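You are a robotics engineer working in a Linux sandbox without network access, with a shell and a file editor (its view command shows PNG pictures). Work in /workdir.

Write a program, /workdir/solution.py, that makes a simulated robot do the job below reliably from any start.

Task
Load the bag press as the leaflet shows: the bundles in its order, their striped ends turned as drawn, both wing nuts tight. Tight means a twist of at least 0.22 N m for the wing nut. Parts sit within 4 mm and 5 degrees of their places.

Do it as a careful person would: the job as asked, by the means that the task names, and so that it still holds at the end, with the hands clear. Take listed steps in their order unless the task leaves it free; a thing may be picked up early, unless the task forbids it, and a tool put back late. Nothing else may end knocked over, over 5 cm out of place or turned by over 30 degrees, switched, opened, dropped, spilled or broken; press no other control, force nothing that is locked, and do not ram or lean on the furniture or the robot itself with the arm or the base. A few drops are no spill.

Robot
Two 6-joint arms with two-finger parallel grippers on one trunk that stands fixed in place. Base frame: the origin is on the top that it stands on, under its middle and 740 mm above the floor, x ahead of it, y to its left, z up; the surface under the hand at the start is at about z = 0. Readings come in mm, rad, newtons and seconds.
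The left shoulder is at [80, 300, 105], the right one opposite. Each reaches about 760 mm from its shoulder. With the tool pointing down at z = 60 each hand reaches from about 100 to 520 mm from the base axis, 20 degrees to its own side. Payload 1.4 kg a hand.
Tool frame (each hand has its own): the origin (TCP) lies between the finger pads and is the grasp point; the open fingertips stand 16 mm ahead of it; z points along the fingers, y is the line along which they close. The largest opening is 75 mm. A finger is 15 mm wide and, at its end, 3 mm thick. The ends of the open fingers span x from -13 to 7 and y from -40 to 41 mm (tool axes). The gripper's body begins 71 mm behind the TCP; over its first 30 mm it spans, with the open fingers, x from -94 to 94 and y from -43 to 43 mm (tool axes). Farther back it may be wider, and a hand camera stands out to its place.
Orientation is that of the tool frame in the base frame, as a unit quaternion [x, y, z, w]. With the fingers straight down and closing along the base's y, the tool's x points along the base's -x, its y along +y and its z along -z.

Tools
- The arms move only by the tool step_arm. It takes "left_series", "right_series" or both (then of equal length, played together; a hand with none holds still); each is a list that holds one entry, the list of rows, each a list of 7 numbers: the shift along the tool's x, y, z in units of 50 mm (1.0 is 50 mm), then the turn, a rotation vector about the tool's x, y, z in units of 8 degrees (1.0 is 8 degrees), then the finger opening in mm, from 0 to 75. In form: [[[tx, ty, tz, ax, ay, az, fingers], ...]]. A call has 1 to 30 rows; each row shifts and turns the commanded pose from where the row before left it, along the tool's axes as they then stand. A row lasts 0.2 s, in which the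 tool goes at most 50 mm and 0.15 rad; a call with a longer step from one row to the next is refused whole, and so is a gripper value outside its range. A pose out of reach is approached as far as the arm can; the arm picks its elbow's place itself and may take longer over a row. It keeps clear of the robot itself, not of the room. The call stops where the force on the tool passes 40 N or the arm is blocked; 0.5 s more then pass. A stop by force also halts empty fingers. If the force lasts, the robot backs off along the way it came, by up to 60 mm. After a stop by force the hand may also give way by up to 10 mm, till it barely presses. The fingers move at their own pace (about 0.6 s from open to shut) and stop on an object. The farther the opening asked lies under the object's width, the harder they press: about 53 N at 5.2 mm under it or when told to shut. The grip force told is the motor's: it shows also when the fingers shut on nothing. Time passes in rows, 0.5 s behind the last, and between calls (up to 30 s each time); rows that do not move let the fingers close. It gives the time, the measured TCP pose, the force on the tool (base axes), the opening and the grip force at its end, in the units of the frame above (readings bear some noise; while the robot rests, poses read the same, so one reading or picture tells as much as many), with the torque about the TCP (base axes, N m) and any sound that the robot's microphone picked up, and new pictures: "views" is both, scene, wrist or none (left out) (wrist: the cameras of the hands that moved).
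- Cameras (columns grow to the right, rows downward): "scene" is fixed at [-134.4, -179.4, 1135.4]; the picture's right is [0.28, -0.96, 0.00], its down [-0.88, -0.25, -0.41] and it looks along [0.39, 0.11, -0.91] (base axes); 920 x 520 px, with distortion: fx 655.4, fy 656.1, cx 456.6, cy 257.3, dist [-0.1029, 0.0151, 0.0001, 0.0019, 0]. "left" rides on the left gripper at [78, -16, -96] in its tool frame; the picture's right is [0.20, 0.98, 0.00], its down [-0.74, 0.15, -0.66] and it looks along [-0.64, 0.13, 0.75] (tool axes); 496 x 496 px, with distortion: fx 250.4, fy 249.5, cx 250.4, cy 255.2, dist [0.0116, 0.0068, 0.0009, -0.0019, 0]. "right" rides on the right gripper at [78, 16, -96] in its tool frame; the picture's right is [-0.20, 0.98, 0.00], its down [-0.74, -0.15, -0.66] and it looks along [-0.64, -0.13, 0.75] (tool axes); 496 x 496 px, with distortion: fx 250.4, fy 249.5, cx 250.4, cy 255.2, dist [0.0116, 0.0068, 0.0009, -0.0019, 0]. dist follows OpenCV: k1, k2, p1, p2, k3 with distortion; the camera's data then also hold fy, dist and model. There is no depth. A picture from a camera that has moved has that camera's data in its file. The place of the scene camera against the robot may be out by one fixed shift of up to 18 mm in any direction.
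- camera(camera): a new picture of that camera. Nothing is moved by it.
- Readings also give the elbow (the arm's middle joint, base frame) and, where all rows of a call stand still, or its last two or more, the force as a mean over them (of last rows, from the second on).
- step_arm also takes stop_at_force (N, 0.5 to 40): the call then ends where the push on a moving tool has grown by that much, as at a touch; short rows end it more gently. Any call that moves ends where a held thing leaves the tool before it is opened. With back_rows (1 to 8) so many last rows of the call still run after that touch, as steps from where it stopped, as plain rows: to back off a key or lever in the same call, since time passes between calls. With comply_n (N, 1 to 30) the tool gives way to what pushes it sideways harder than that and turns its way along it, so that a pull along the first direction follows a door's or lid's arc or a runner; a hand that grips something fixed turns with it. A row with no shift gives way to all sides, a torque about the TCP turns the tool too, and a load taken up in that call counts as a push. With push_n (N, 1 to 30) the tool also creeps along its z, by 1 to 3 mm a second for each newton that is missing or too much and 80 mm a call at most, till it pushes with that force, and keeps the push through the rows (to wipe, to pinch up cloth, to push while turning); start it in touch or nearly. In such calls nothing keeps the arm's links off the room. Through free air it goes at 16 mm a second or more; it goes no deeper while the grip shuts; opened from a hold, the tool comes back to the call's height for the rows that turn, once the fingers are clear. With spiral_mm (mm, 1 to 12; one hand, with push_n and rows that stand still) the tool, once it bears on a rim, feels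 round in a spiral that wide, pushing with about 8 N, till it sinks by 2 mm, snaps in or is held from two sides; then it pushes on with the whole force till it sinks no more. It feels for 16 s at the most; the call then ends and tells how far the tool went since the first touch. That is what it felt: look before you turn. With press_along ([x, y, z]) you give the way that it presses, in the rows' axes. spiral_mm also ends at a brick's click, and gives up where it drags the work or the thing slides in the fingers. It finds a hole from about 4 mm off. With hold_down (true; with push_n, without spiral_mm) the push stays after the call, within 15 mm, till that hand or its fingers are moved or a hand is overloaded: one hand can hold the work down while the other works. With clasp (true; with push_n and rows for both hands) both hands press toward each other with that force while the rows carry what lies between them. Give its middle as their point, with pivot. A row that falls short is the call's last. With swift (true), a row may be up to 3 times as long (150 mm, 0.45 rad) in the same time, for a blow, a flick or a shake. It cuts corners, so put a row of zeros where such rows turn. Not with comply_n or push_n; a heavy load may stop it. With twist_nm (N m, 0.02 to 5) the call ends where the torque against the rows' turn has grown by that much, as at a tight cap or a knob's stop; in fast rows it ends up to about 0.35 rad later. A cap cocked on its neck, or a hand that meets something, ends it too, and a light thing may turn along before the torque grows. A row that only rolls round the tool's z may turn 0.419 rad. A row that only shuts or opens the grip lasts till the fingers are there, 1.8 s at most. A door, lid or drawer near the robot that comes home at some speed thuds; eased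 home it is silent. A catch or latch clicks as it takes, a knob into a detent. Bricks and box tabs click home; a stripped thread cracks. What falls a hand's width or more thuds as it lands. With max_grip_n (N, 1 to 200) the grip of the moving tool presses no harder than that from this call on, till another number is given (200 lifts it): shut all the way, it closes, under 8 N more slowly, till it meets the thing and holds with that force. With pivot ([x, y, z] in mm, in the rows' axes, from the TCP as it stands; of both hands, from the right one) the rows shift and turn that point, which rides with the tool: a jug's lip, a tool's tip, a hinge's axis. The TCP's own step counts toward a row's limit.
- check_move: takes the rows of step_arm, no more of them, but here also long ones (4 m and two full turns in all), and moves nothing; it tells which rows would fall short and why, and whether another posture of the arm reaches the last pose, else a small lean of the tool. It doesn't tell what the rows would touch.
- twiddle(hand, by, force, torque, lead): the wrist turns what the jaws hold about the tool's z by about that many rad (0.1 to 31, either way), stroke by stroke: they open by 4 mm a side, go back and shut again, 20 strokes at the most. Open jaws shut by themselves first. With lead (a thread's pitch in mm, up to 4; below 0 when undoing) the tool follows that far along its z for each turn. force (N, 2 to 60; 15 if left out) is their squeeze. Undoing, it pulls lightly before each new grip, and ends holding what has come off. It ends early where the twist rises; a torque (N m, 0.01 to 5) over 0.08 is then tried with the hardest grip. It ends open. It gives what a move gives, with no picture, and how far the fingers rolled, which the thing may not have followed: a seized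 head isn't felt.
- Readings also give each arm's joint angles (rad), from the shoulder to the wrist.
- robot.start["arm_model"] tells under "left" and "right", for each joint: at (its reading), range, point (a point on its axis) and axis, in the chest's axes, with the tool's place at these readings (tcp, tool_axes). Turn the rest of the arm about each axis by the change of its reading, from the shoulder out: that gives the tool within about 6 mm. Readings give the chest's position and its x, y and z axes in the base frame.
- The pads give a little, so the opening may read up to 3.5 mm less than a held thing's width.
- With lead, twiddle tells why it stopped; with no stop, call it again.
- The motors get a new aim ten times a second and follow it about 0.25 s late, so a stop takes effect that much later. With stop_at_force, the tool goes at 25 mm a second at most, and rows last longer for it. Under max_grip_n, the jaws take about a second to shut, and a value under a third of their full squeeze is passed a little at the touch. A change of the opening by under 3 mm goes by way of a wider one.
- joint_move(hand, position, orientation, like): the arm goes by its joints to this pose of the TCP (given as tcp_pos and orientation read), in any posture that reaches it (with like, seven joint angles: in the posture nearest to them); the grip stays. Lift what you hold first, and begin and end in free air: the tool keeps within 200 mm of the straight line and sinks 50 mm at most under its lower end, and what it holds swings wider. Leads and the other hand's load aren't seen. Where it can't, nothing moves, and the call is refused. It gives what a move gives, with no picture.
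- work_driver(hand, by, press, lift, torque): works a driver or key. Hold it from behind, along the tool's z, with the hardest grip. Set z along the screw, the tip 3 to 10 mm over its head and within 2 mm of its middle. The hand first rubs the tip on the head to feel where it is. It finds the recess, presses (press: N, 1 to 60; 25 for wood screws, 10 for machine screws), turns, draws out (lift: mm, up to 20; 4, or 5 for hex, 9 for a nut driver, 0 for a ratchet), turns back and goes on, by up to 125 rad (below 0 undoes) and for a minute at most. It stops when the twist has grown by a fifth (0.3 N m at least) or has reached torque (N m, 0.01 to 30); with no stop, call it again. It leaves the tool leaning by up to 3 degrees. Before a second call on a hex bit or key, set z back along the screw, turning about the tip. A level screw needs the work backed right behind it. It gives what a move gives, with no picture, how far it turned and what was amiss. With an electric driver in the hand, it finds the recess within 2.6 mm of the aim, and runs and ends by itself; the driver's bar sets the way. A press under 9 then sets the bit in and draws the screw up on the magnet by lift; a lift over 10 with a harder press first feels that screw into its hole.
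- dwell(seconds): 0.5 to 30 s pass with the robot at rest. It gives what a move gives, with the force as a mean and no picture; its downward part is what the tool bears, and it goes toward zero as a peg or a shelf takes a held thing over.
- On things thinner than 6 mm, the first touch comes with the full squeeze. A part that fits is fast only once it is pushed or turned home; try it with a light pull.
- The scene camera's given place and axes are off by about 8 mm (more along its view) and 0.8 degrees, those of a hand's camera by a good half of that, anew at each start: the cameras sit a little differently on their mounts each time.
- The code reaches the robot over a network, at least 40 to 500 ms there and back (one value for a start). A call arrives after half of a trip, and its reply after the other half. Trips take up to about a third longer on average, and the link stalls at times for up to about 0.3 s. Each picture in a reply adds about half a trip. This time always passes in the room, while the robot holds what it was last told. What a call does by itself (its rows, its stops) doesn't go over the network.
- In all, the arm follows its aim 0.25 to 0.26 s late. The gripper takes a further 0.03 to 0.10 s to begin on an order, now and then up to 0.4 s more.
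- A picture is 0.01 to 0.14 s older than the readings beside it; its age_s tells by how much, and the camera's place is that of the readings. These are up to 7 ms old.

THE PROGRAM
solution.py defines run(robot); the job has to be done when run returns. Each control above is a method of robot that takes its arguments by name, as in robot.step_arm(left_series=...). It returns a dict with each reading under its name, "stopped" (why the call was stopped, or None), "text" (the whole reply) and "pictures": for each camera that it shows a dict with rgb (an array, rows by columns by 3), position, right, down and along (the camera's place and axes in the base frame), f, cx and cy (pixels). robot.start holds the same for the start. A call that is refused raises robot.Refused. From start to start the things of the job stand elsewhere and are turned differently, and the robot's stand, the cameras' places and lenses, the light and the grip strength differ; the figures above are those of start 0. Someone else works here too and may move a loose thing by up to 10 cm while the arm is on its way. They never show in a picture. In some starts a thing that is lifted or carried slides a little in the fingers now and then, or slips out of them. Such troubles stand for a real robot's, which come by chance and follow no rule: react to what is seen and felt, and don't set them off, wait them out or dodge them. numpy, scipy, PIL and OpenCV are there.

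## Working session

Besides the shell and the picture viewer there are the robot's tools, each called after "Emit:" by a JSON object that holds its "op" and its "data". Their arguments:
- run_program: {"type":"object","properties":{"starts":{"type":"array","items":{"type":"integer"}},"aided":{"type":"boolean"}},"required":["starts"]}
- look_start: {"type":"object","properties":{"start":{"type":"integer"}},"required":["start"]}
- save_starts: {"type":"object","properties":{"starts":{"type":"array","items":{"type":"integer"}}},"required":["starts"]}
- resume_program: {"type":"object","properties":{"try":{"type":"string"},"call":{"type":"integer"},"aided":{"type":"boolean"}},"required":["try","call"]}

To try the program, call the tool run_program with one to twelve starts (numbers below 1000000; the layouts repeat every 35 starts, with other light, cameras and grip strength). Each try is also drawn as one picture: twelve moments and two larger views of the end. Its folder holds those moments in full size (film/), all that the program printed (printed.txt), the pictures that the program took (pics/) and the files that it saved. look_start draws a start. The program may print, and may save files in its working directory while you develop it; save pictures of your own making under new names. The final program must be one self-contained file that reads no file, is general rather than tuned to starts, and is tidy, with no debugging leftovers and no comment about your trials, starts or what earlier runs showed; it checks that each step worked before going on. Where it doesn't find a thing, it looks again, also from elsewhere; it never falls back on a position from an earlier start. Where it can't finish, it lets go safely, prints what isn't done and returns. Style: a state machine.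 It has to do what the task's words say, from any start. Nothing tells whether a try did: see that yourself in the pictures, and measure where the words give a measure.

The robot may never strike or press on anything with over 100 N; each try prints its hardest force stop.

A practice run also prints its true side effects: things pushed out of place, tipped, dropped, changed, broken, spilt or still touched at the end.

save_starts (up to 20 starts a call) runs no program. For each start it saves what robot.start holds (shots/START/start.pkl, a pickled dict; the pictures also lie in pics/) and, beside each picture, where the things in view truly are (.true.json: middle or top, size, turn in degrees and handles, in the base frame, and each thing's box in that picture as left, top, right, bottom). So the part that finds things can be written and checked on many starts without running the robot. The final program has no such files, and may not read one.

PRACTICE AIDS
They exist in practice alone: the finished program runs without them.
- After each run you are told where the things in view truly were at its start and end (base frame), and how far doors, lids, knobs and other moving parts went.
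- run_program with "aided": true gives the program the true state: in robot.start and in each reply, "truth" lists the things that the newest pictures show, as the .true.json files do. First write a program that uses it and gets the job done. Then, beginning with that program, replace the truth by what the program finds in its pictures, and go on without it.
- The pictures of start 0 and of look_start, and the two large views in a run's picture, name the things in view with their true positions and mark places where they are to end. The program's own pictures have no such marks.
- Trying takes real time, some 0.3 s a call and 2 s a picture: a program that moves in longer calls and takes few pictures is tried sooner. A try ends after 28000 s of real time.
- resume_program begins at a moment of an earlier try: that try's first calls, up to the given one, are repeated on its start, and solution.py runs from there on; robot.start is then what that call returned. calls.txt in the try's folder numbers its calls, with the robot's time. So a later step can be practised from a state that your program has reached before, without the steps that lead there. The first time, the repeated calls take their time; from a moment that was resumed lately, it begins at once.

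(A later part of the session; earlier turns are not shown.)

```bash
cd /workdir; cat > tmp/lay.py <<'E'
import cv2, numpy as np, json, pickle
col={'orange bundle':(0,120,255),'purple bundle':(180,0,120),'pink bundle':(180,120,255),'press board':(90,180,220),'top beam':(30,60,120),'spacer sleeve':(0,0,0),'thick washer':(150,150,150),'wing nut':(0,170,170),'blotting paper ream':(200,200,200),'leaflet':(200,220,200)}
ims=[]
sc=0.22
def P(x,y): return (int(180-y*sc),int(195-x*sc))
for s in range(35):
    d=pickle.load(open(f'shots/{s}/start.pkl','rb'))
    im=np.full((220,380,3),255,np.uint8)
    T={}
    for c in ('scene','left','right'):
        for t in json.load(open(f'shots/{s}/pics/000_{c}.true.json'))['things']:
            T[(t['name'],tuple(t['centre']))]=t
    for t in T.values():
        a=np.radians(t['yaw']);R=np.array([[np.cos(a),-np.sin(a)],[np.sin(a),np.cos(a)]])
        q=[P(*(np.array(t['centre'][:2])+R@(np.array(t['size'][:2])/2*k))) for k in ([1,1],[1,-1],[-1,-1],[-1,1])]
        cv2.fillPoly(im,[np.array(q)],col[t['name']])
        if 'bundle' in t['name']: cv2.circle(im,P(*(np.array(t['centre'][:2])+R@[75,0])),3,(0,0,0),-1)
    for y in(300,-300):
        cv2.circle(im,P(60,y),8,(255,0,0),1); cv2.circle(im,P(60,y),int(500*sc),(255,200,200),1)
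    cv2.circle(im,P(0,0),8,(255,0,0),1)
    cv2.putText(im,str(s),(5,20),0,.6,(0,0,255),2); cv2.rectangle(im,(0,0),(379,219),(0,0,0))
    ims.append(im)
cv2.imwrite('tmp/lay.png',np.vstack([np.hstack(ims[i:i+5]) for i in range(0,35,5)]))
# leaflets
ims=[]
for s in range(40):
    d=pickle.load(open(f'shots/{s}/start.pkl','rb')); p=d['pictures']['scene']
    t=[t for t in json.load(open(f'shots/{s}/pics/000_scene.true.json'))['things'] if t['name']=='leaflet'][0]
    b=t['box']; im=p['rgb'][max(b[1],0):b[3],max(b[0],0):b[2],::-1]
    im=cv2.resize(im,(300,260),interpolation=cv2.INTER_CUBIC); cv2.putText(im,str(s),(5,20),0,.6,(0,0,255),2)
    ims.append(im)
cv2.imwrite('tmp/leaf.png',np.vstack([np.hstack(ims[i:i+6]) for i in range(4,40,6)]))
E
python3 tmp/lay.py
```

```text
(no output)
```

View /workdir/tmp/lay.png

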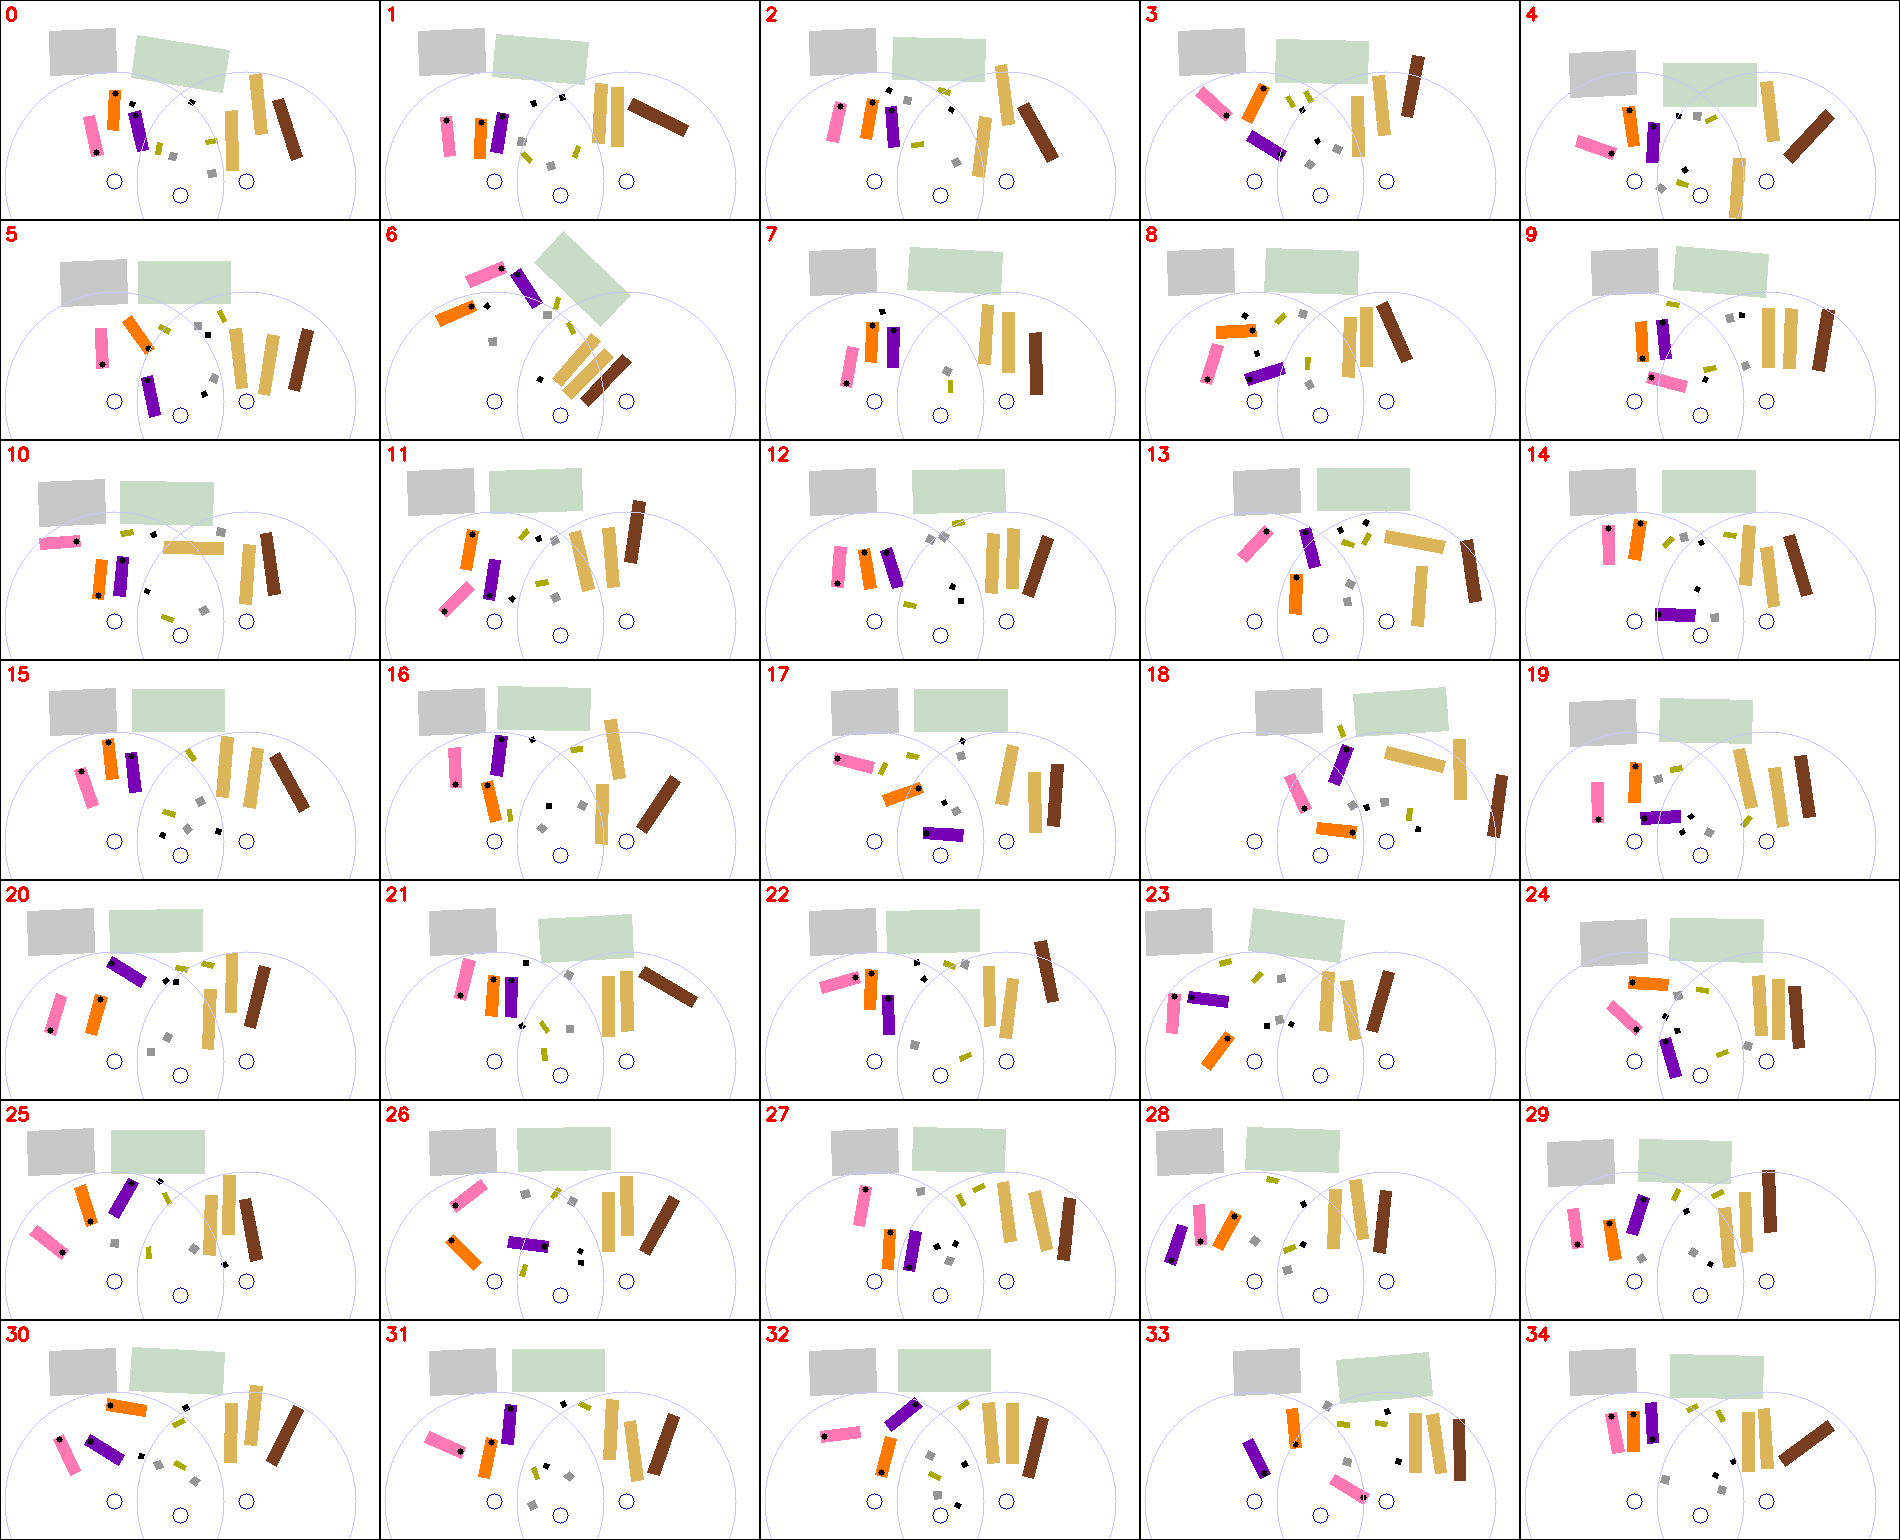

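View /workdir/tmp/leaf.png

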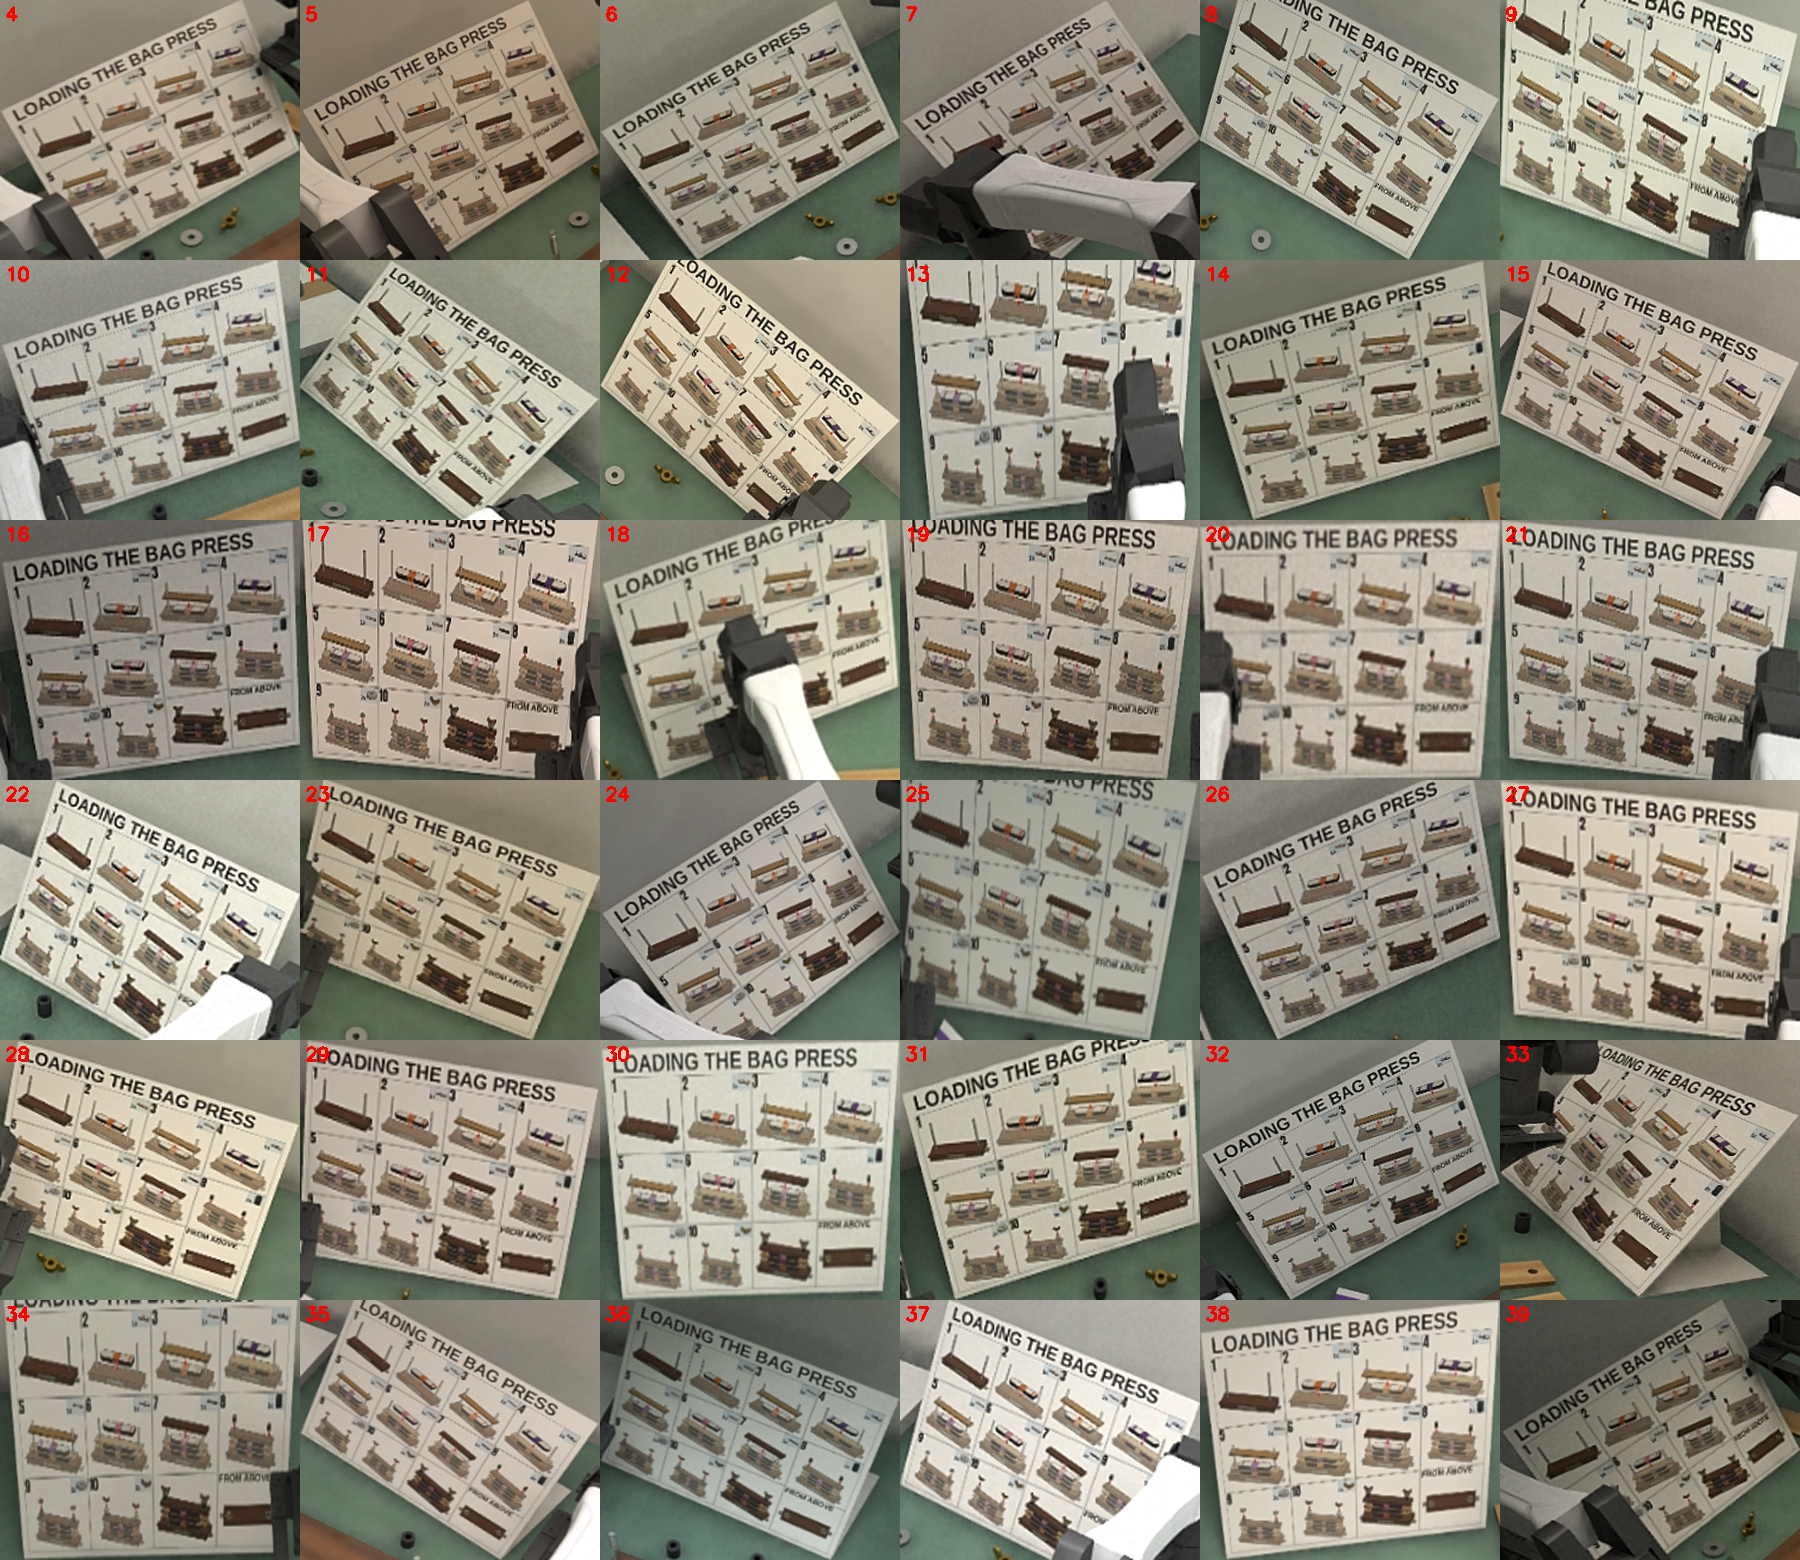

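```bash
cd /workdir; mkdir -p dev; cat > dev/geo.py <<'E'
import numpy as np, cv2, pickle, json
from scipy.spatial.transform import Rotation as Rot
def load(s): return pickle.load(open(f'/workdir/shots/{s}/start.pkl','rb'))
def things(s):
    T={}
    for c in ('scene','left','right'):
        for t in json.load(open(f'/workdir/shots/{s}/pics/000_{c}.true.json'))['things']:
            T[(t['name'],tuple(t['centre']))]=t
    return list(T.values())
def camR(p): return np.array([p['right'],p['down'],p['along']],float).T
def proj(p,X,R=None,t=None):
    R=camR(p) if R is None else R; t=np.array(p['position'],float) if t is None else t
    Y=(np.asarray(X,float)-t)@R
    x=Y[...,0]/Y[...,2]; y=Y[...,1]/Y[...,2]; k1,k2,p1,p2,k3=p['dist']; r=x*x+y*y
    d=1+k1*r+k2*r*r+k3*r**3
    return np.stack([p['f']*(x*d+2*p1*x*y+p2*(r+2*x*x))+p['cx'],p['fy']*(y*d+p1*(r+2*y*y)+2*p2*x*y)+p['cy']],-1)
def topview(p,z=0,x0=-100,x1=750,y0=-850,y1=800,s=4):
    X,Y=np.meshgrid(np.arange(x1,x0,-s),np.arange(y1,y0,-s),indexing='ij')
    uv=proj(p,np.stack([X,Y,np.full_like(X,z)],-1)).astype(np.float32)
    return cv2.remap(p['rgb'],uv[...,0],uv[...,1],cv2.INTER_LINEAR)
E
cat > tmp/top.py <<'E'
import sys; sys.path.insert(0,'dev')
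from geo import *
ims=[]
for s in range(35):
    im=topview(load(s)['pictures']['scene'],z=20,s=4.4)[...,::-1].copy(); cv2.putText(im,str(s),(5,20),0,.6,(0,0,255),2); ims.append(im)
cv2.imwrite('tmp/top.png',np.vstack([np.hstack(ims[i:i+5]) for i in range(0,35,5)]))
E
python3 tmp/top.py
```

```text
(no output)
```

View /workdir/tmp/top.png

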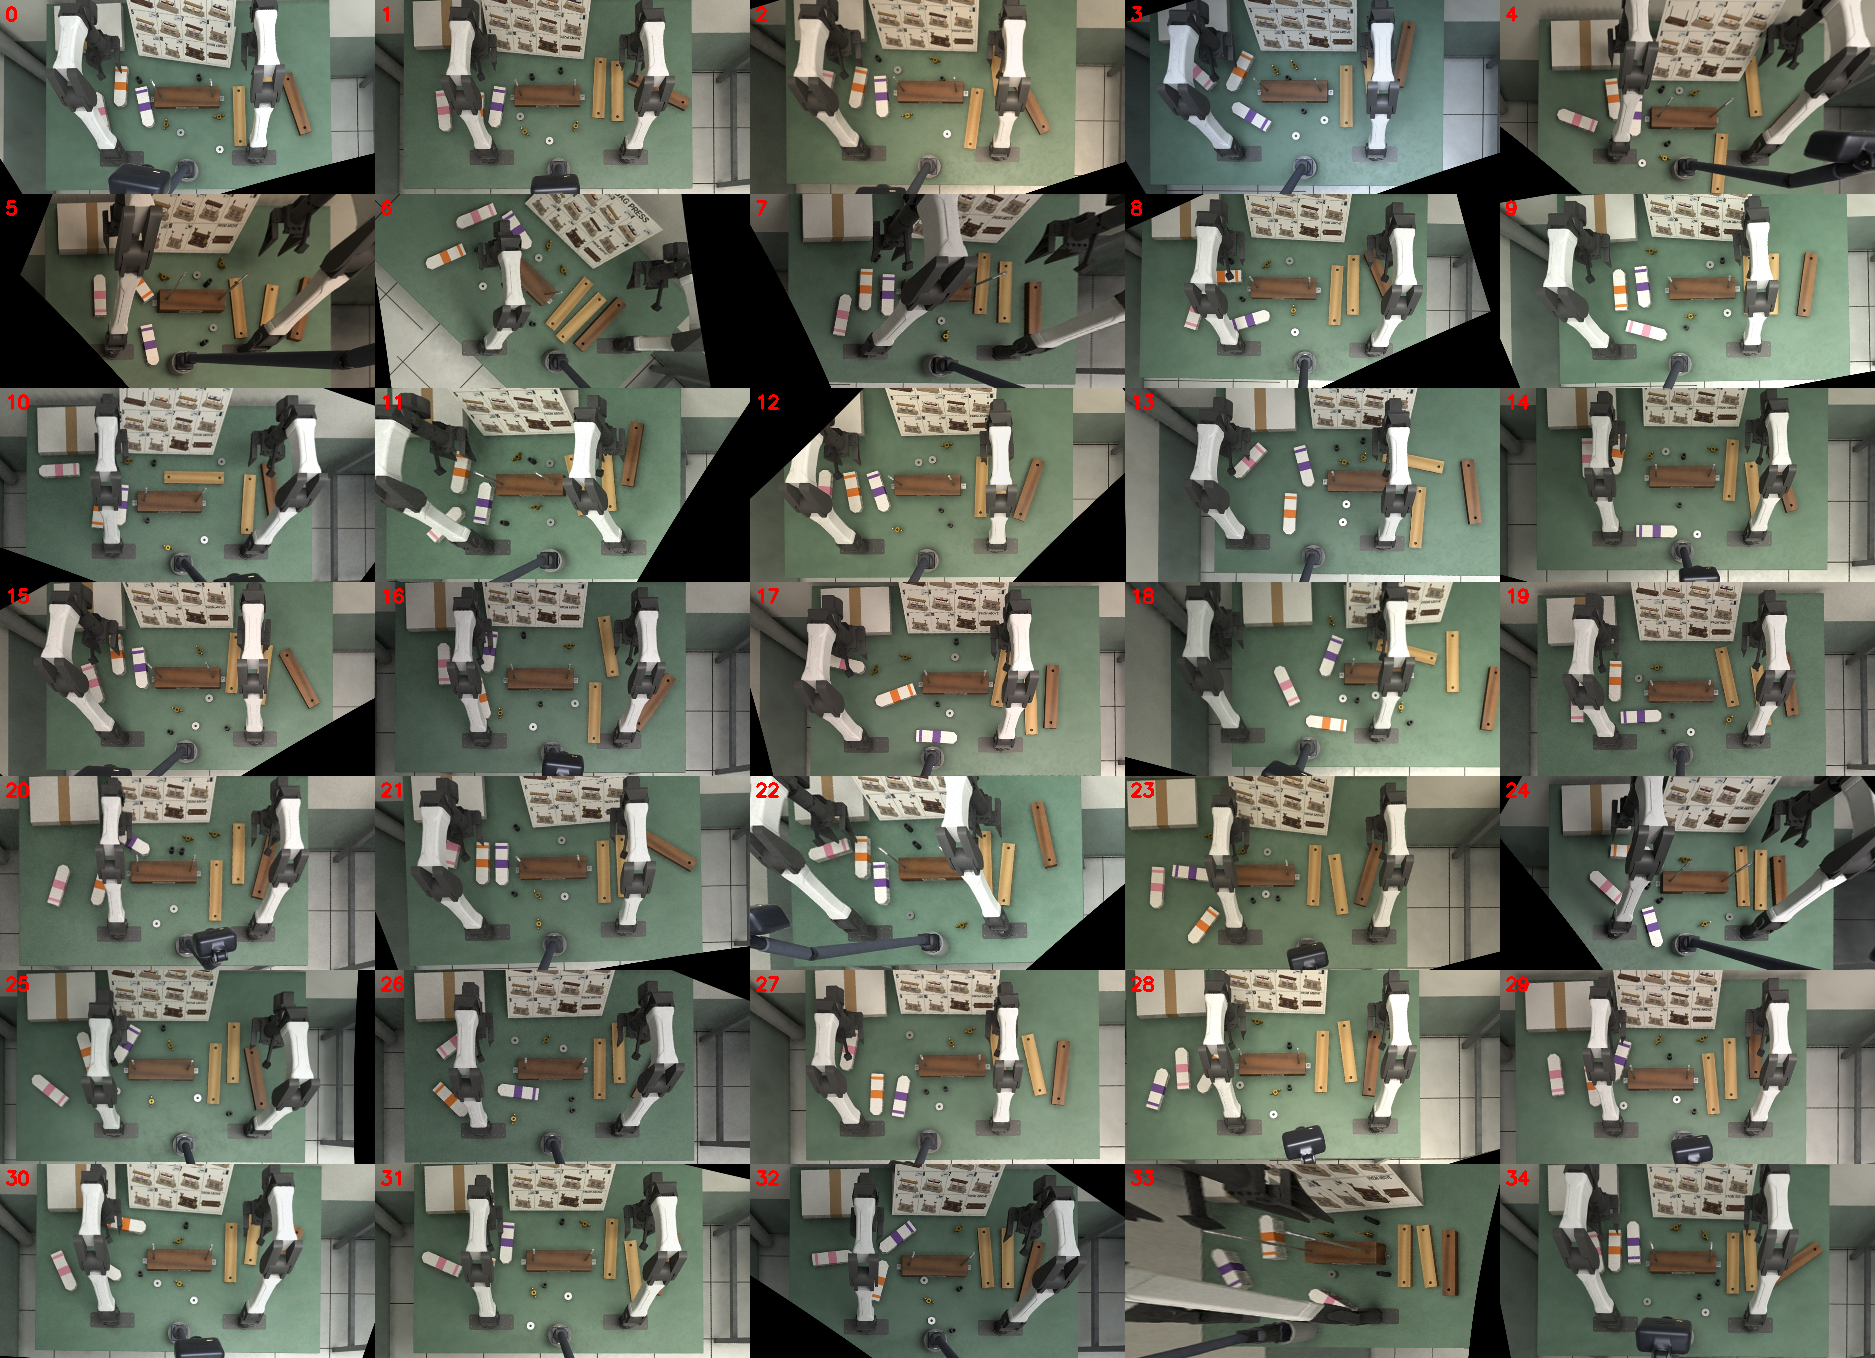

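```bash
cd /workdir; cat > dev/kin.py <<'E'
import numpy as np, cv2, pickle, time
from scipy.spatial.transform import Rotation as Rot

def rot(v): return cv2.Rodrigues(np.asarray(v, float))[0]
def rotvec(R): return Rot.from_matrix(R).as_rotvec()
def pose(R, p):
    T = np.eye(4); T[:3, :3] = R; T[:3, 3] = p; return T
def inv(T): return pose(T[:3, :3].T, -T[:3, :3].T @ T[:3, 3])
def rz(a): return rot([0, 0, a])
def ry(a): return rot([0, a, 0])
def rx(a): return rot([a, 0, 0])
def wrap(a): return (a + np.pi) % (2 * np.pi) - np.pi
DOWN = np.diag([-1., 1., -1.])
UPPER, FORE, WRIST, TOOL, CRANK, SH_R, SH_Z = 264.0, 252.2, 74.0, 167.0, 44.4, 20.0, 105.0
BEND = 0.240
LO = np.array([-2.58, -1.535, 0.035, -1.535, -1.535, -2.059]); HI = np.array([2.58, 2.059, 3.054, 1.535, 1.535, 2.059])
# own joint vector: yaw (ccw), shoulder, elbow, wrist pitch, wrist side, roll
def fk(base, q):
    R = rz(q[0]); p = np.array([base[0], base[1], SH_Z]) + R @ [SH_R, 0, 0]
    p = p + R @ ry(q[1]) @ [0, 0, UPPER]
    p = p + R @ ry(q[1] + q[2] - BEND) @ [0, 0, FORE]
    R = R @ ry(q[1] + q[2] + q[3])
    p = p + R @ [0, 0, WRIST]
    R = R @ rx(q[4]) @ rz(q[5])
    return pose(R, p + R @ [CRANK, 0, TOOL])
def ik(base, T):
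    R = T[:3, :3]; W = T[:3, 3] - R @ [CRANK, 0, TOOL] - [base[0], base[1], SH_Z]
    q0 = np.arctan2(W[1], W[0]); L = rz(-q0) @ R
    pitch = np.arctan2(L[0, 2], L[2, 2]) % (2 * np.pi); q4 = -np.arcsin(np.clip(L[1, 2], -1, 1))
    M = rx(-q4) @ ry(-pitch) @ L; q5 = np.arctan2(M[1, 0], M[0, 0])
    r = np.hypot(W[0], W[1]) - SH_R - WRIST * np.sin(pitch); h = W[2] - WRIST * np.cos(pitch)
    c = (r * r + h * h - UPPER ** 2 - FORE ** 2) / (2 * UPPER * FORE)
    if abs(c) > 1: return None
    e = np.arccos(c); q1 = np.arctan2(r, h) - np.arctan2(FORE * np.sin(e), UPPER + FORE * np.cos(e))
    return np.array([q0, q1, e + BEND, pitch - q1 - e - BEND, q4, q5])
BASE = {'left': (60., 300.), 'right': (60., -300.)}
def own(side, j):
    s = -1 if side == 'left' else 1
    return np.array([s * j[0], j[1], j[3], j[4], s * (j[5] - np.pi / 2), s * j[6]])
def tcp(r, side): return pose(Rot.from_quat(r[side + '_orientation']).as_matrix(), r[side + '_tcp_pos'])
E
cat > tmp/t.py <<'E'
import sys; sys.path.insert(0,'dev')
from kin import *
from geo import load
np.set_printoptions(precision=4,suppress=True)
for s in (0,6,4):
  d=load(s)
  for side in BASE:
    m=d['arm_model'][side]; P=np.array(m['point'])
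    e=P[4]-P[3]
    print(side,np.linalg.norm(P[3]-P[1]),np.linalg.norm(e),'bend',m['at'][1]+m['at'][3]-np.arctan2(e[0],e[2]))
    T=tcp(d,side); q=own(side,m['at']); print(q,ik(BASE[side],T)); print((inv(T)@fk(BASE[side],q))[:3])
E
python3 tmp/t.py
```

```text
left 264.09144249672306 252.20335049320818 bend 0.24009112714808656
[-0.0044  0.4304  1.3114  1.3929  0.0044 -0.0082] [-0.0042  0.4316  1.3059  1.396   0.0059 -0.0083]
[[ 1.     -0.0002  0.0012  0.5218]
 [ 0.0002  1.      0.0016  0.2362]
 [-0.0012 -0.0016  1.      0.8878]]
right 264.0698581815047 252.21849654614945 bend 0.23993352758331565
[ 0.0033  0.433   1.2716  1.4273 -0.0042  0.0091] [ 0.0033  0.4344  1.2666  1.4306 -0.0039  0.0093]
[[ 1.      0.0003  0.0004  0.3385]
 [-0.0003  1.      0.0002  0.0243]
 [-0.0004 -0.0002  1.      0.7601]]
left 264.05715290444226 252.2543359389487 bend 0.23984017098538013
[-0.0038  0.4295  1.3212  1.3834  0.0045 -0.0078] [-0.0027  0.4333  1.3141  1.3881  0.006  -0.0067]
[[ 1.     -0.     -0.0015  0.5132]
 [ 0.      1.      0.0014 -0.2034]
 [ 0.0015 -0.0014  1.      0.4654]]
right 264.0700853940105 252.2162564150059 bend 0.24017258635134664
[ 0.0047  0.0712  1.7294  1.3338 -0.0049  0.0075] [ 0.0038  0.0742  1.7232  1.3382 -0.006   0.0079]
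[[ 1.      0.0012 -0.0011  0.5164]
 [-0.0012  1.     -0.0011  0.0115]
 [ 0.0011  0.0011  1.      0.8175]]
left 264.0235784925278 252.28366970535373 bend 0.24005084143612754
[-0.0047  0.4281  1.3355  1.3715  0.0047 -0.0092] [-0.004   0.4285  1.3319  1.3732  0.0059 -0.01  ]
[[ 1.     -0.0015  0.0016  0.4324]
 [ 0.0015  1.      0.0012  0.0134]
 [-0.0016 -0.0012  1.      0.7185]]
right 264.0700285909024 252.22981584261603 bend 0.23996776676611287
[ 0.0042  0.4332  1.2711  1.4313 -0.0047  0.0087] [ 0.0032  0.4347  1.2656  1.4353 -0.006   0.0092]
[[ 1.      0.0015  0.0001  0.2885]
 [-0.0015  1.     -0.0012  0.0873]
 [-0.0001  0.0012  1.      0.8349]]
```

```bash
cd /workdir; sed -i 's/167.0, 44.4/166.3, 44.0/' dev/kin.py; cat > dev/ex_common.py <<'E'
np.set_printoptions(precision=2, suppress=True, linewidth=200)
LOG = []
class Arm:
    def __init__(s, robot, side):
        s.robot, s.side, s.base = robot, side, BASE[side]
        s.r = robot.start; s.cmd = tcp(s.r, side); s.w = 75.
    def rows(s, Ts, w=None, **kw):
        if w is not None: s.w = w
        rows = []; C = s.cmd
        for T in Ts:
            D = inv(C) @ T; rows.append([*(D[:3, 3] / 50), *(np.degrees(rotvec(D[:3, :3])) / 8), s.w]); C = T
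        rows = [[float(v) for v in r] for r in rows]
        for i in range(0, len(rows), 30):
            k = dict(kw)
            if i + 30 < len(rows): k.pop('views', None)
            s.r = s.robot.step_arm(**{s.side + '_series': [rows[i:i + 30]]}, **k)
        s.cmd = C; s.note(); return s.r
    def note(s):
        T = tcp(s.r, s.side)
        LOG.append((s.side, s.cmd.copy(), {k: v for k, v in s.r.items()}))
        print(s.side, 't', s.r['t'], 'cmd', s.cmd[:3, 3], 'err', T[:3, 3] - s.cmd[:3, 3], 'rot', np.degrees(rotvec(T[:3, :3] @ s.cmd[:3, :3].T)), 'F', s.r[s.side + '_force'], 'w', s.r[s.side + '_gripper_width'], s.r['stopped'])
    def go(s, T, w=None, step=40, hold=0, **kw):
        a, b = ik(s.base, s.cmd), ik(s.base, T)
        if b is None or (b < LO).any() or (b > HI).any(): print('unreachable', T[:3, 3], b); return s.r
        n = 1
        while True:
            Ts = [fk(s.base, a + (b - a) * k / n) for k in range(n + 1)]
            if all(np.linalg.norm(A[:3, 3] - B[:3, 3]) <= step and np.linalg.norm(rotvec(A[:3, :3].T @ B[:3, :3])) < .14 for A, B in zip(Ts, Ts[1:])): break
            n += 1
        return s.rows(Ts[1:] + [T] * hold, w, **kw)
    def line(s, T, w=None, step=40, hold=0, **kw):
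        A = s.cmd; v = rotvec(A[:3, :3].T @ T[:3, :3]); d = T[:3, 3] - A[:3, 3]
        n = int(max(np.linalg.norm(d) / step, np.linalg.norm(v) / .14)) + 1
        return s.rows([pose(A[:3, :3] @ rot(v * k / n), A[:3, 3] + d * k / n) for k in range(1, n + 1)] + [T] * hold, w, **kw)
def down(x, y, z, yaw=0, tilt=0):
    return pose(rz(np.radians(yaw)) @ ry(-np.radians(tilt)) @ DOWN, [x, y, z])
def shift(T, *d): return pose(T[:3, :3], T[:3, 3] + d)
def dump(): pickle.dump(LOG, open('log.pkl', 'wb'))
E
cat > dev/ex1.py <<'E'
def run(robot):
    L, R = Arm(robot, 'left'), Arm(robot, 'right')
    print(robot.check_move(left_series=[[[0,0,0,0,0,0,75]]])['text'])
    print(L.rows([L.cmd], views='none')['text']); L.rows([L.cmd]); L.rows([L.cmd])
    for d in [(0,0,-5),(0,0,-5),(0,0,5),(0,0,5),(0,0,5),(1,0,0),(1,0,0),(1,0,0),(1,0,0),(-1,0,0),(-1,0,0),(-1,0,0),(-1,0,0),(0,1,0),(0,1,0),(0,1,0),(0,1,0),(0,-1,0),(0,-1,0),(0,-1,0),(0,-1,0)]:
        L.rows([shift(L.cmd,*d)])
    L.go(down(300,400,170,0),views='both')
    R.go(down(300,-200,200,45,20),views='wrist')
    R.go(down(300,-50,220,90,25),views='both')
    R.go(down(330,-50,220,0,10),views='wrist')
    R.go(down(260,-100,220,60,30),views='wrist')
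    R.go(down(220,-150,150,45,0),views='wrist')
    R.go(down(220,-150,100,0,-10),views='wrist')
    R.go(down(230,-145,50,0,0),views='wrist')
    R.go(down(230,-145,45,90,0),views='wrist')
    R.go(down(180,-145,100,0,0))
    R.go(down(180,-145,100,-90,0),views='wrist')
    R.go(down(110,-145,100,90,0),views='wrist')
    R.go(down(97,-145,40,90,0),views='both')
    R.go(down(97,-145,40,90,0),w=0,hold=4,views='wrist')
    R.go(down(200,-245,140,0,0),w=75,views='wrist')
    L.go(down(380,230,120,-45),views='wrist')
    L.go(down(405,222,70,-45),views='wrist')
    L.go(down(300,220,150,-45),views='wrist')
    L.go(down(230,120,150,-45,30),views='wrist')
    L.go(down(211,96,50,-20,0),views='wrist')
    dump()
E
cat dev/kin.py dev/ex_common.py dev/ex1.py > solution.py
```

```text
(no output)
```

Emit:
{"op": "run_program", "data": {"starts": [0], "aided": true}}

```text
start 0: the program ran to its end; ended at 51 s after 43 calls; force stops 0; side effects: none; picture: runs/004_start0/film.png
truly, at the start (base frame, mm): orange bundle middle [385.0, 299.0, 10.0], turned -3.0 degrees; press board middle [247.0, -235.0, 5.0], turned -179.0 degrees; purple bundle middle [289.0, 188.0, 10.0], turned 12.0 degrees; press board middle [413.0, -356.0, 5.0], turned 6.0 degrees; pink bundle middle [268.0, 394.0, 10.0], turned -168.0 degrees; top beam middle [298.0, -488.0, 9.0], turned -162.0 degrees; spacer sleeve middle [421.0, -54.0, 15.0], turned 66.0 degrees; spacer sleeve middle [412.0, 217.0, 15.0], turned -18.0 degrees; thick washer middle [97.0, -145.0, 4.0], turned -83.0 degrees; thick washer middle [175.0, 31.0, 4.0], turned 167.0 degrees; wing nut middle [211.0, 96.0, 13.0], turned -10.0 degrees; wing nut middle [243.0, -143.0, 13.0], turned 100.0 degrees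; blotting paper ream middle [650.0, 440.0, 15.0], turned -88.0 degrees; leaflet middle [595.0, -1.0, 133.0], turned -99.0 degrees
truly, at the end (base frame, mm): orange bundle middle [385.0, 299.0, 10.0], turned -3.0 degrees; press board middle [247.0, -235.0, 5.0], turned -179.0 degrees; purple bundle middle [289.0, 188.0, 10.0], turned 12.0 degrees; press board middle [413.0, -356.0, 5.0], turned 6.0 degrees; pink bundle middle [268.0, 394.0, 10.0], turned -168.0 degrees; top beam middle [298.0, -488.0, 9.0], turned -162.0 degrees; spacer sleeve middle [421.0, -54.0, 15.0], turned 66.0 degrees; spacer sleeve middle [474.0, 166.0, 15.0], turned -20.0 degrees; thick washer middle [97.0, -145.0, 4.0], turned -83.0 degrees; thick washer middle [175.0, 31.0, 4.0], turned 167.0 degrees; wing nut middle [211.0, 96.0, 13.0], turned -10.0 degrees; wing nut middle [243.0, -143.0, 13.0], turned 100.0 degrees; leaflet middle [595.0, -1.0, 133.0], turned -99.0 degrees
   0.34  0.23] F [1.3, -0.9, 0.0] w 75.0 None
left t 16.6 cmd [399.5 299.2 126.9] err [ 0.1 -0.4 -0.4] rot [-0.    0.11 -0.  ] F [2.6, 0.4, 0.7] w 75.0 None
left t 17.4 cmd [399.5 298.2 126.9] err [-0.1  0.3 -0.6] rot [-0.    0.11 -0.  ] F [2.9, 0.8, 1.9] w 75.0 None
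left t 18.1 cmd [399.5 297.2 126.9] err [-0.2  0.6 -0.6] rot [ 0.    0.11 -0.11] F [2.8, 0.5, 0.5] w 75.0 None
left t 19.4 cmd [300. 400. 170.] err [ 1.6  0.9 -1. ] rot [ 0.23 -0.23  0.34] F [4.8, 1.3, 2.0] w 75.0 None
right t 21.5 cmd [ 300. -200.  200.] err [-1.3 -0.1  0.2] rot [-0.35  0.32 -0.52] F [3.7, 1.7, 2.9] w 75.0 None
right t 23.2 cmd [300. -50. 220.] err [ 1.5 -0.1  0.4] rot [-0.09 -0.43 -0.68] F [-3.7, -2.6, -3.6] w 75.0 None
unreachable [330. -50. 220.] [0.72 0.53 0.72 1.75 0.11 0.71]
right t 24.7 cmd [ 260. -100.  220.] err [-1.2 -0.7  0.4] rot [-0.26  0.24  0.26] F [1.2, 1.8, 3.4] w 75.0 None
right t 26.4 cmd [ 220. -150.  150.] err [1.2 0.2 1.8] rot [0.53 0.22 0.28] F [1.9, 0.6, 2.4] w 75.0 None
right t 28.2 cmd [ 220. -150.  100.] err [-5.2 -1.3  4. ] rot [-0.    1.25  1.27] F [-0.4, 2.5, 2.9] w 75.0 None
right t 29.2 cmd [ 230. -145.   50.] err [-6.8 -2.1  2.7] rot [-0.57  1.83  0.57] F [-0.2, 1.8, 2.4] w 75.0 None
right t 32.2 cmd [ 230. -145.   45.] err [ 0.1 -0.7  0.4] rot [-0.41  0.08 -0.32] F [2.2, 1.9, 1.5] w 75.0 None
right t 35.2 cmd [ 180. -145.  100.] err [-0.1  1.1 -0.2] rot [-0.11  0.    0.46] F [0.5, 0.0, -2.3] w 75.0 None
unreachable [ 180. -145.  100.] [ 0.75 -0.42  2.26  1.31 -0.    2.32]
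right t 38.1 cmd [ 110. -145.  100.] err [0.  1.5 0.4] rot [ 0.16 -0.   -0.49] F [-1.0, 0.0, -2.0] w 75.0 None
right t 39.1 cmd [  97. -145.   40.] err [0.7 0.7 1.3] rot [0.08 0.24 0.16] F [2.1, 0.4, 1.9] w 75.0 None
right t 41.1 cmd [  97. -145.   40.] err [0.  0.4 0.5] rot [-0.16  0.16  0.32] F [-0.1, -1.7, 0.6] w 0.0 None
right t 44.1 cmd [ 200. -245.  140.] err [ 0.5  0.1 -0.4] rot [-0.23 -0.23  0.34] F [-2.2, -0.7, -3.2] w 75.0 None
left t 45.9 cmd [380. 230. 120.] err [-0.4  1.4  0.8] rot [-0.08  0.41  0.44] F [-5.8, 1.6, -2.1] w 75.0 None
left t 46.9 cmd [405. 222.  70.] err [-0.2  1.6  1.3] rot [-0.19 -0.17  0.33] F [1.3, -0.4, 0.9] w 75.0 None
left t 48.2 cmd [300. 220. 150.] err [ 1.6 -1.1 -0.9] rot [-0.15 -0.06 -0.18] F [4.2, -0.6, 1.3] w 75.0 None
left t 49.8 cmd [230. 120. 150.] err [ 0.1  0.4 -0.1] rot [ 0.2   0.28 -0.29] F [1.4, -2.4, 2.5] w 75.0 None
left t 51.4 cmd [211.  96.  50.] err [-0.1  0.3  0.5] rot [-0.04 -0.23 -0.04] F [-2.6, 3.5, -1.5] w 75.0 None
```

```bash
cd /workdir; ls runs/004_start0 runs/004_start0/pics; head -50 runs/004_start0/printed.txt; head -5 runs/004_start0/calls.txt | cut -c1-300; cat > dev/mont.py <<'E'
import sys, cv2, numpy as np, os
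out, ncol, sc = sys.argv[1], int(sys.argv[2]), float(sys.argv[3]); ims=[]
for f in sys.argv[4:]:
    im=cv2.imread(f); im=cv2.resize(im,None,fx=sc,fy=sc,interpolation=cv2.INTER_AREA if sc<1 else cv2.INTER_CUBIC); cv2.putText(im,os.path.basename(f)[:-4],(4,14),0,.5,(0,255,255),1); ims.append(im)
h=max(i.shape[0] for i in ims); w=max(i.shape[1] for i in ims)
ims=[cv2.copyMakeBorder(i,0,h-i.shape[0],0,w-i.shape[1],0) for i in ims]
while len(ims)%ncol: ims.append(ims[0]*0)
cv2.imwrite(out,np.vstack([np.hstack(ims[i:i+ncol]) for i in range(0,len(ims),ncol)]))
E
python3 dev/mont.py tmp/a.png 4 1 $(ls runs/004_start0/pics/*_{left,right}.png | sort | tail -16)
```

```text
runs/004_start0:
calls.txt
film
film.png
log.pkl
pics
printed.txt
solution.py

runs/004_start0/pics:
000_left.json
000_left.png
000_right.json
000_right.png
000_scene.json
000_scene.png
029_left.json
029_left.png
029_scene.json
029_scene.png
030_right.json
030_right.png
031_right.json
031_right.png
031_scene.json
031_scene.png
032_right.json
032_right.png
033_right.json
033_right.png
034_right.json
034_right.png
035_right.json
035_right.png
037_right.json
037_right.png
040_right.json
040_right.png
041_right.json
041_right.png
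041_scene.json
041_scene.png
042_right.json
042_right.png
043_right.json
043_right.png
044_left.json
044_left.png
046_left.json
046_left.png
047_left.json
047_left.png
048_left.json
048_left.png
049_left.json
049_left.png
every row is in reach
left t 0.8 cmd [399.5 297.2 121.9] err [ 0.1 -0.1  0. ] rot [0. 0. 0.] F [0.0, -0.2, 0.1] w 75.0 None
t: 0.8
left_tcp_pos: [399.6, 297.1, 121.9]
left_orientation: [-0.002, 1.0, -0.003, 0.004]
left_force: [0.0, -0.2, 0.1]
left_mean force: [0.0, -0.24, -0.11]
left_ft_torque: [0.01, 0.0, 0.02]
left_gripper_width: 75.0
left_gripper_force: 0.1
left_joint angles: [0.005, 0.431, 0.0, 1.311, 1.393, 1.566, 0.009]
left_elbow: [189.9, 299.0, 345.1]
right_tcp_pos: [399.9, -297.7, 130.8]
right_orientation: [0.003, 1.0, 0.003, 0.005]
right_force: [-0.1, 0.0, -0.2]
right_mean force: [0.16, 0.11, 0.25]
right_ft_torque: [-0.04, -0.01, 0.01]
right_gripper_width: 75.0
right_gripper_force: 0.0
right_joint angles: [0.003, 0.433, 0.0, 1.272, 1.428, 1.567, 0.009]
right_elbow: [191.1, -299.9, 345.0]
left joints allow a turn about the tool's z of: [2.094, -2.094]
chest position: [-0.1, -0.1, 105.0]
chest axes: [[1.0, 0.0, 0.0], [0.0, 1.0, 0.0], [0.0, 0.0, 1.0]]
left t 1.6 cmd [399.5 297.2 121.9] err [ 0.1 -0.1  0. ] rot [0. 0. 0.] F [0.6, -1.3, 0.0] w 75.0 None
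left t 2.3 cmd [399.5 297.2 121.9] err [ 0.1 -0.1  0. ] rot [0. 0. 0.] F [0.7, -0.4, 0.3] w 75.0 None
left t 3.0 cmd [399.5 297.2 116.9] err [-0.4  0.2  0. ] rot [-0.    0.23 -0.  ] F [2.8, 0.3, 1.5] w 75.0 None
left t 3.8 cmd [399.5 297.2 111.9] err [-1.1 -0.6 -0.4] rot [-0.    0.34 -0.12] F [2.9, 1.0, 1.5] w 75.0 None
left t 4.5 cmd [399.5 297.2 116.9] err [ 0.2 -0.3 -1.6] rot [0. 0. 0.] F [-1.3, -0.2, -2.1] w 75.0 None
left t 5.3 cmd [399.5 297.2 121.9] err [ 1.   0.3 -0.4] rot [ 0.   -0.11  0.  ] F [-4.5, -0.2, -2.4] w 75.0 None
left t 6.0 cmd [399.5 297.2 126.9] err [1.3 0.4 0.5] rot [ 0.   -0.23  0.  ] F [-4.8, -1.2, -2.1] w 75.0 None
left t 6.8 cmd [400.5 297.2 126.9] err [1.3 0.5 0.5] rot [ 0.   -0.23  0.  ] F [-4.4, -1.1, -1.9] w 75.0 None
left t 7.5 cmd [401.5 297.2 126.9] err [0.6 0.2 0. ] rot [ 0.   -0.11  0.  ] F [-3.6, -0.4, -2.8] w 75.0 None
left t 8.3 cmd [402.5 297.2 126.9] err [ 0.5  0.1 -0.1] rot [ 0.   -0.23  0.  ] F [-5.0, -0.2, -1.6] w 75.0 None
left t 9.0 cmd [403.5 297.2 126.9] err [ 0.5 -0.2  0.2] rot [ 0.   -0.11  0.  ] F [-6.6, -0.8, -2.4] w 75.0 None
left t 9.8 cmd [402.5 297.2 126.9] err [1.6 0.3 0.3] rot [-0.   -0.23  0.12] F [1.0, 0.3, 0.3] w 75.0 None
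left t 10.5 cmd [401.5 297.2 126.9] err [ 1.6  0.5 -0.4] rot [-0.    0.    0.11] F [4.5, -0.9, 2.1] w 75.0 None
left t 11.2 cmd [400.5 297.2 126.9] err [ 0.4  0.5 -1.1] rot [-0.    0.23  0.11] F [4.6, -0.7, 1.6] w 75.0 None
left t 12.0 cmd [399.5 297.2 126.9] err [-0.1  0.1 -1. ] rot [-0.    0.34 -0.  ] F [6.1, -0.1, 1.3] w 75.0 None
left t 12.7 cmd [399.5 298.2 126.9] err [-0.9 -0.3 -0.6] rot [-0.    0.34  0.11] F [5.1, -1.1, 1.2] w 75.0 None
left t 13.5 cmd [399.5 299.2 126.9] err [-0.8 -0.5 -0.9] rot [-0.    0.34  0.23] F [3.7, -0.3, 1.2] w 75.0 None
left t 14.2 cmd [399.5 300.2 126.9] err [-0.8 -0.4 -0.9] rot [-0.    0.34  0.23] F [2.0, 0.1, -0.5] w 75.0 None
left t 15.0 cmd [399.5 301.2 126.9] err [-1.  -0.7 -0.8] rot [-0.    0.34  0.23] F [0.8, -1.1, -0.3] w 75.0 None
left t 15.7 cmd [399.5 300.2 126.9] err [-0.6 -0.4 -1.2] rot [-0.    0.34  0.23] F [1.3, -0.9, 0.0] w 75.0 None
left t 16.6 cmd [399.5 299.2 126.9] err [ 0.1 -0.4 -0.4] rot [-0.    0.11 -0.  ] F [2.6, 0.4, 0.7] w 75.0 None
left t 17.4 cmd [399.5 298.2 126.9] err [-0.1  0.3 -0.6] rot [-0.    0.11 -0.  ] F [2.9, 0.8, 1.9] w 75.0 None
left t 18.1 cmd [399.5 297.2 126.9] err [-0.2  0.6 -0.6] rot [ 0.    0.11 -0.11] F [2.8, 0.5, 0.5] w 75.0 None
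left t 19.4 cmd [300. 400. 170.] err [ 1.6  0.9 -1. ] rot [ 0.23 -0.23  0.34] F [4.8, 1.3, 2.0] w 75.0 None
right t 21.5 cmd [ 300. -200.  200.] err [-1.3 -0.1  0.2] rot [-0.35  0.32 -0.52] F [3.7, 1.7, 2.9] w 75.0 None
right t 23.2 cmd [300. -50. 220.] err [ 1.5 -0.1  0.4] rot [-0.09 -0.43 -0.68] F [-3.7, -2.6, -3.6] w 75.0 None
1 0.1 s check_move
2 0.8 s step_arm
3 1.6 s step_arm
4 2.3 s step_arm
5 3.0 s step_arm
```

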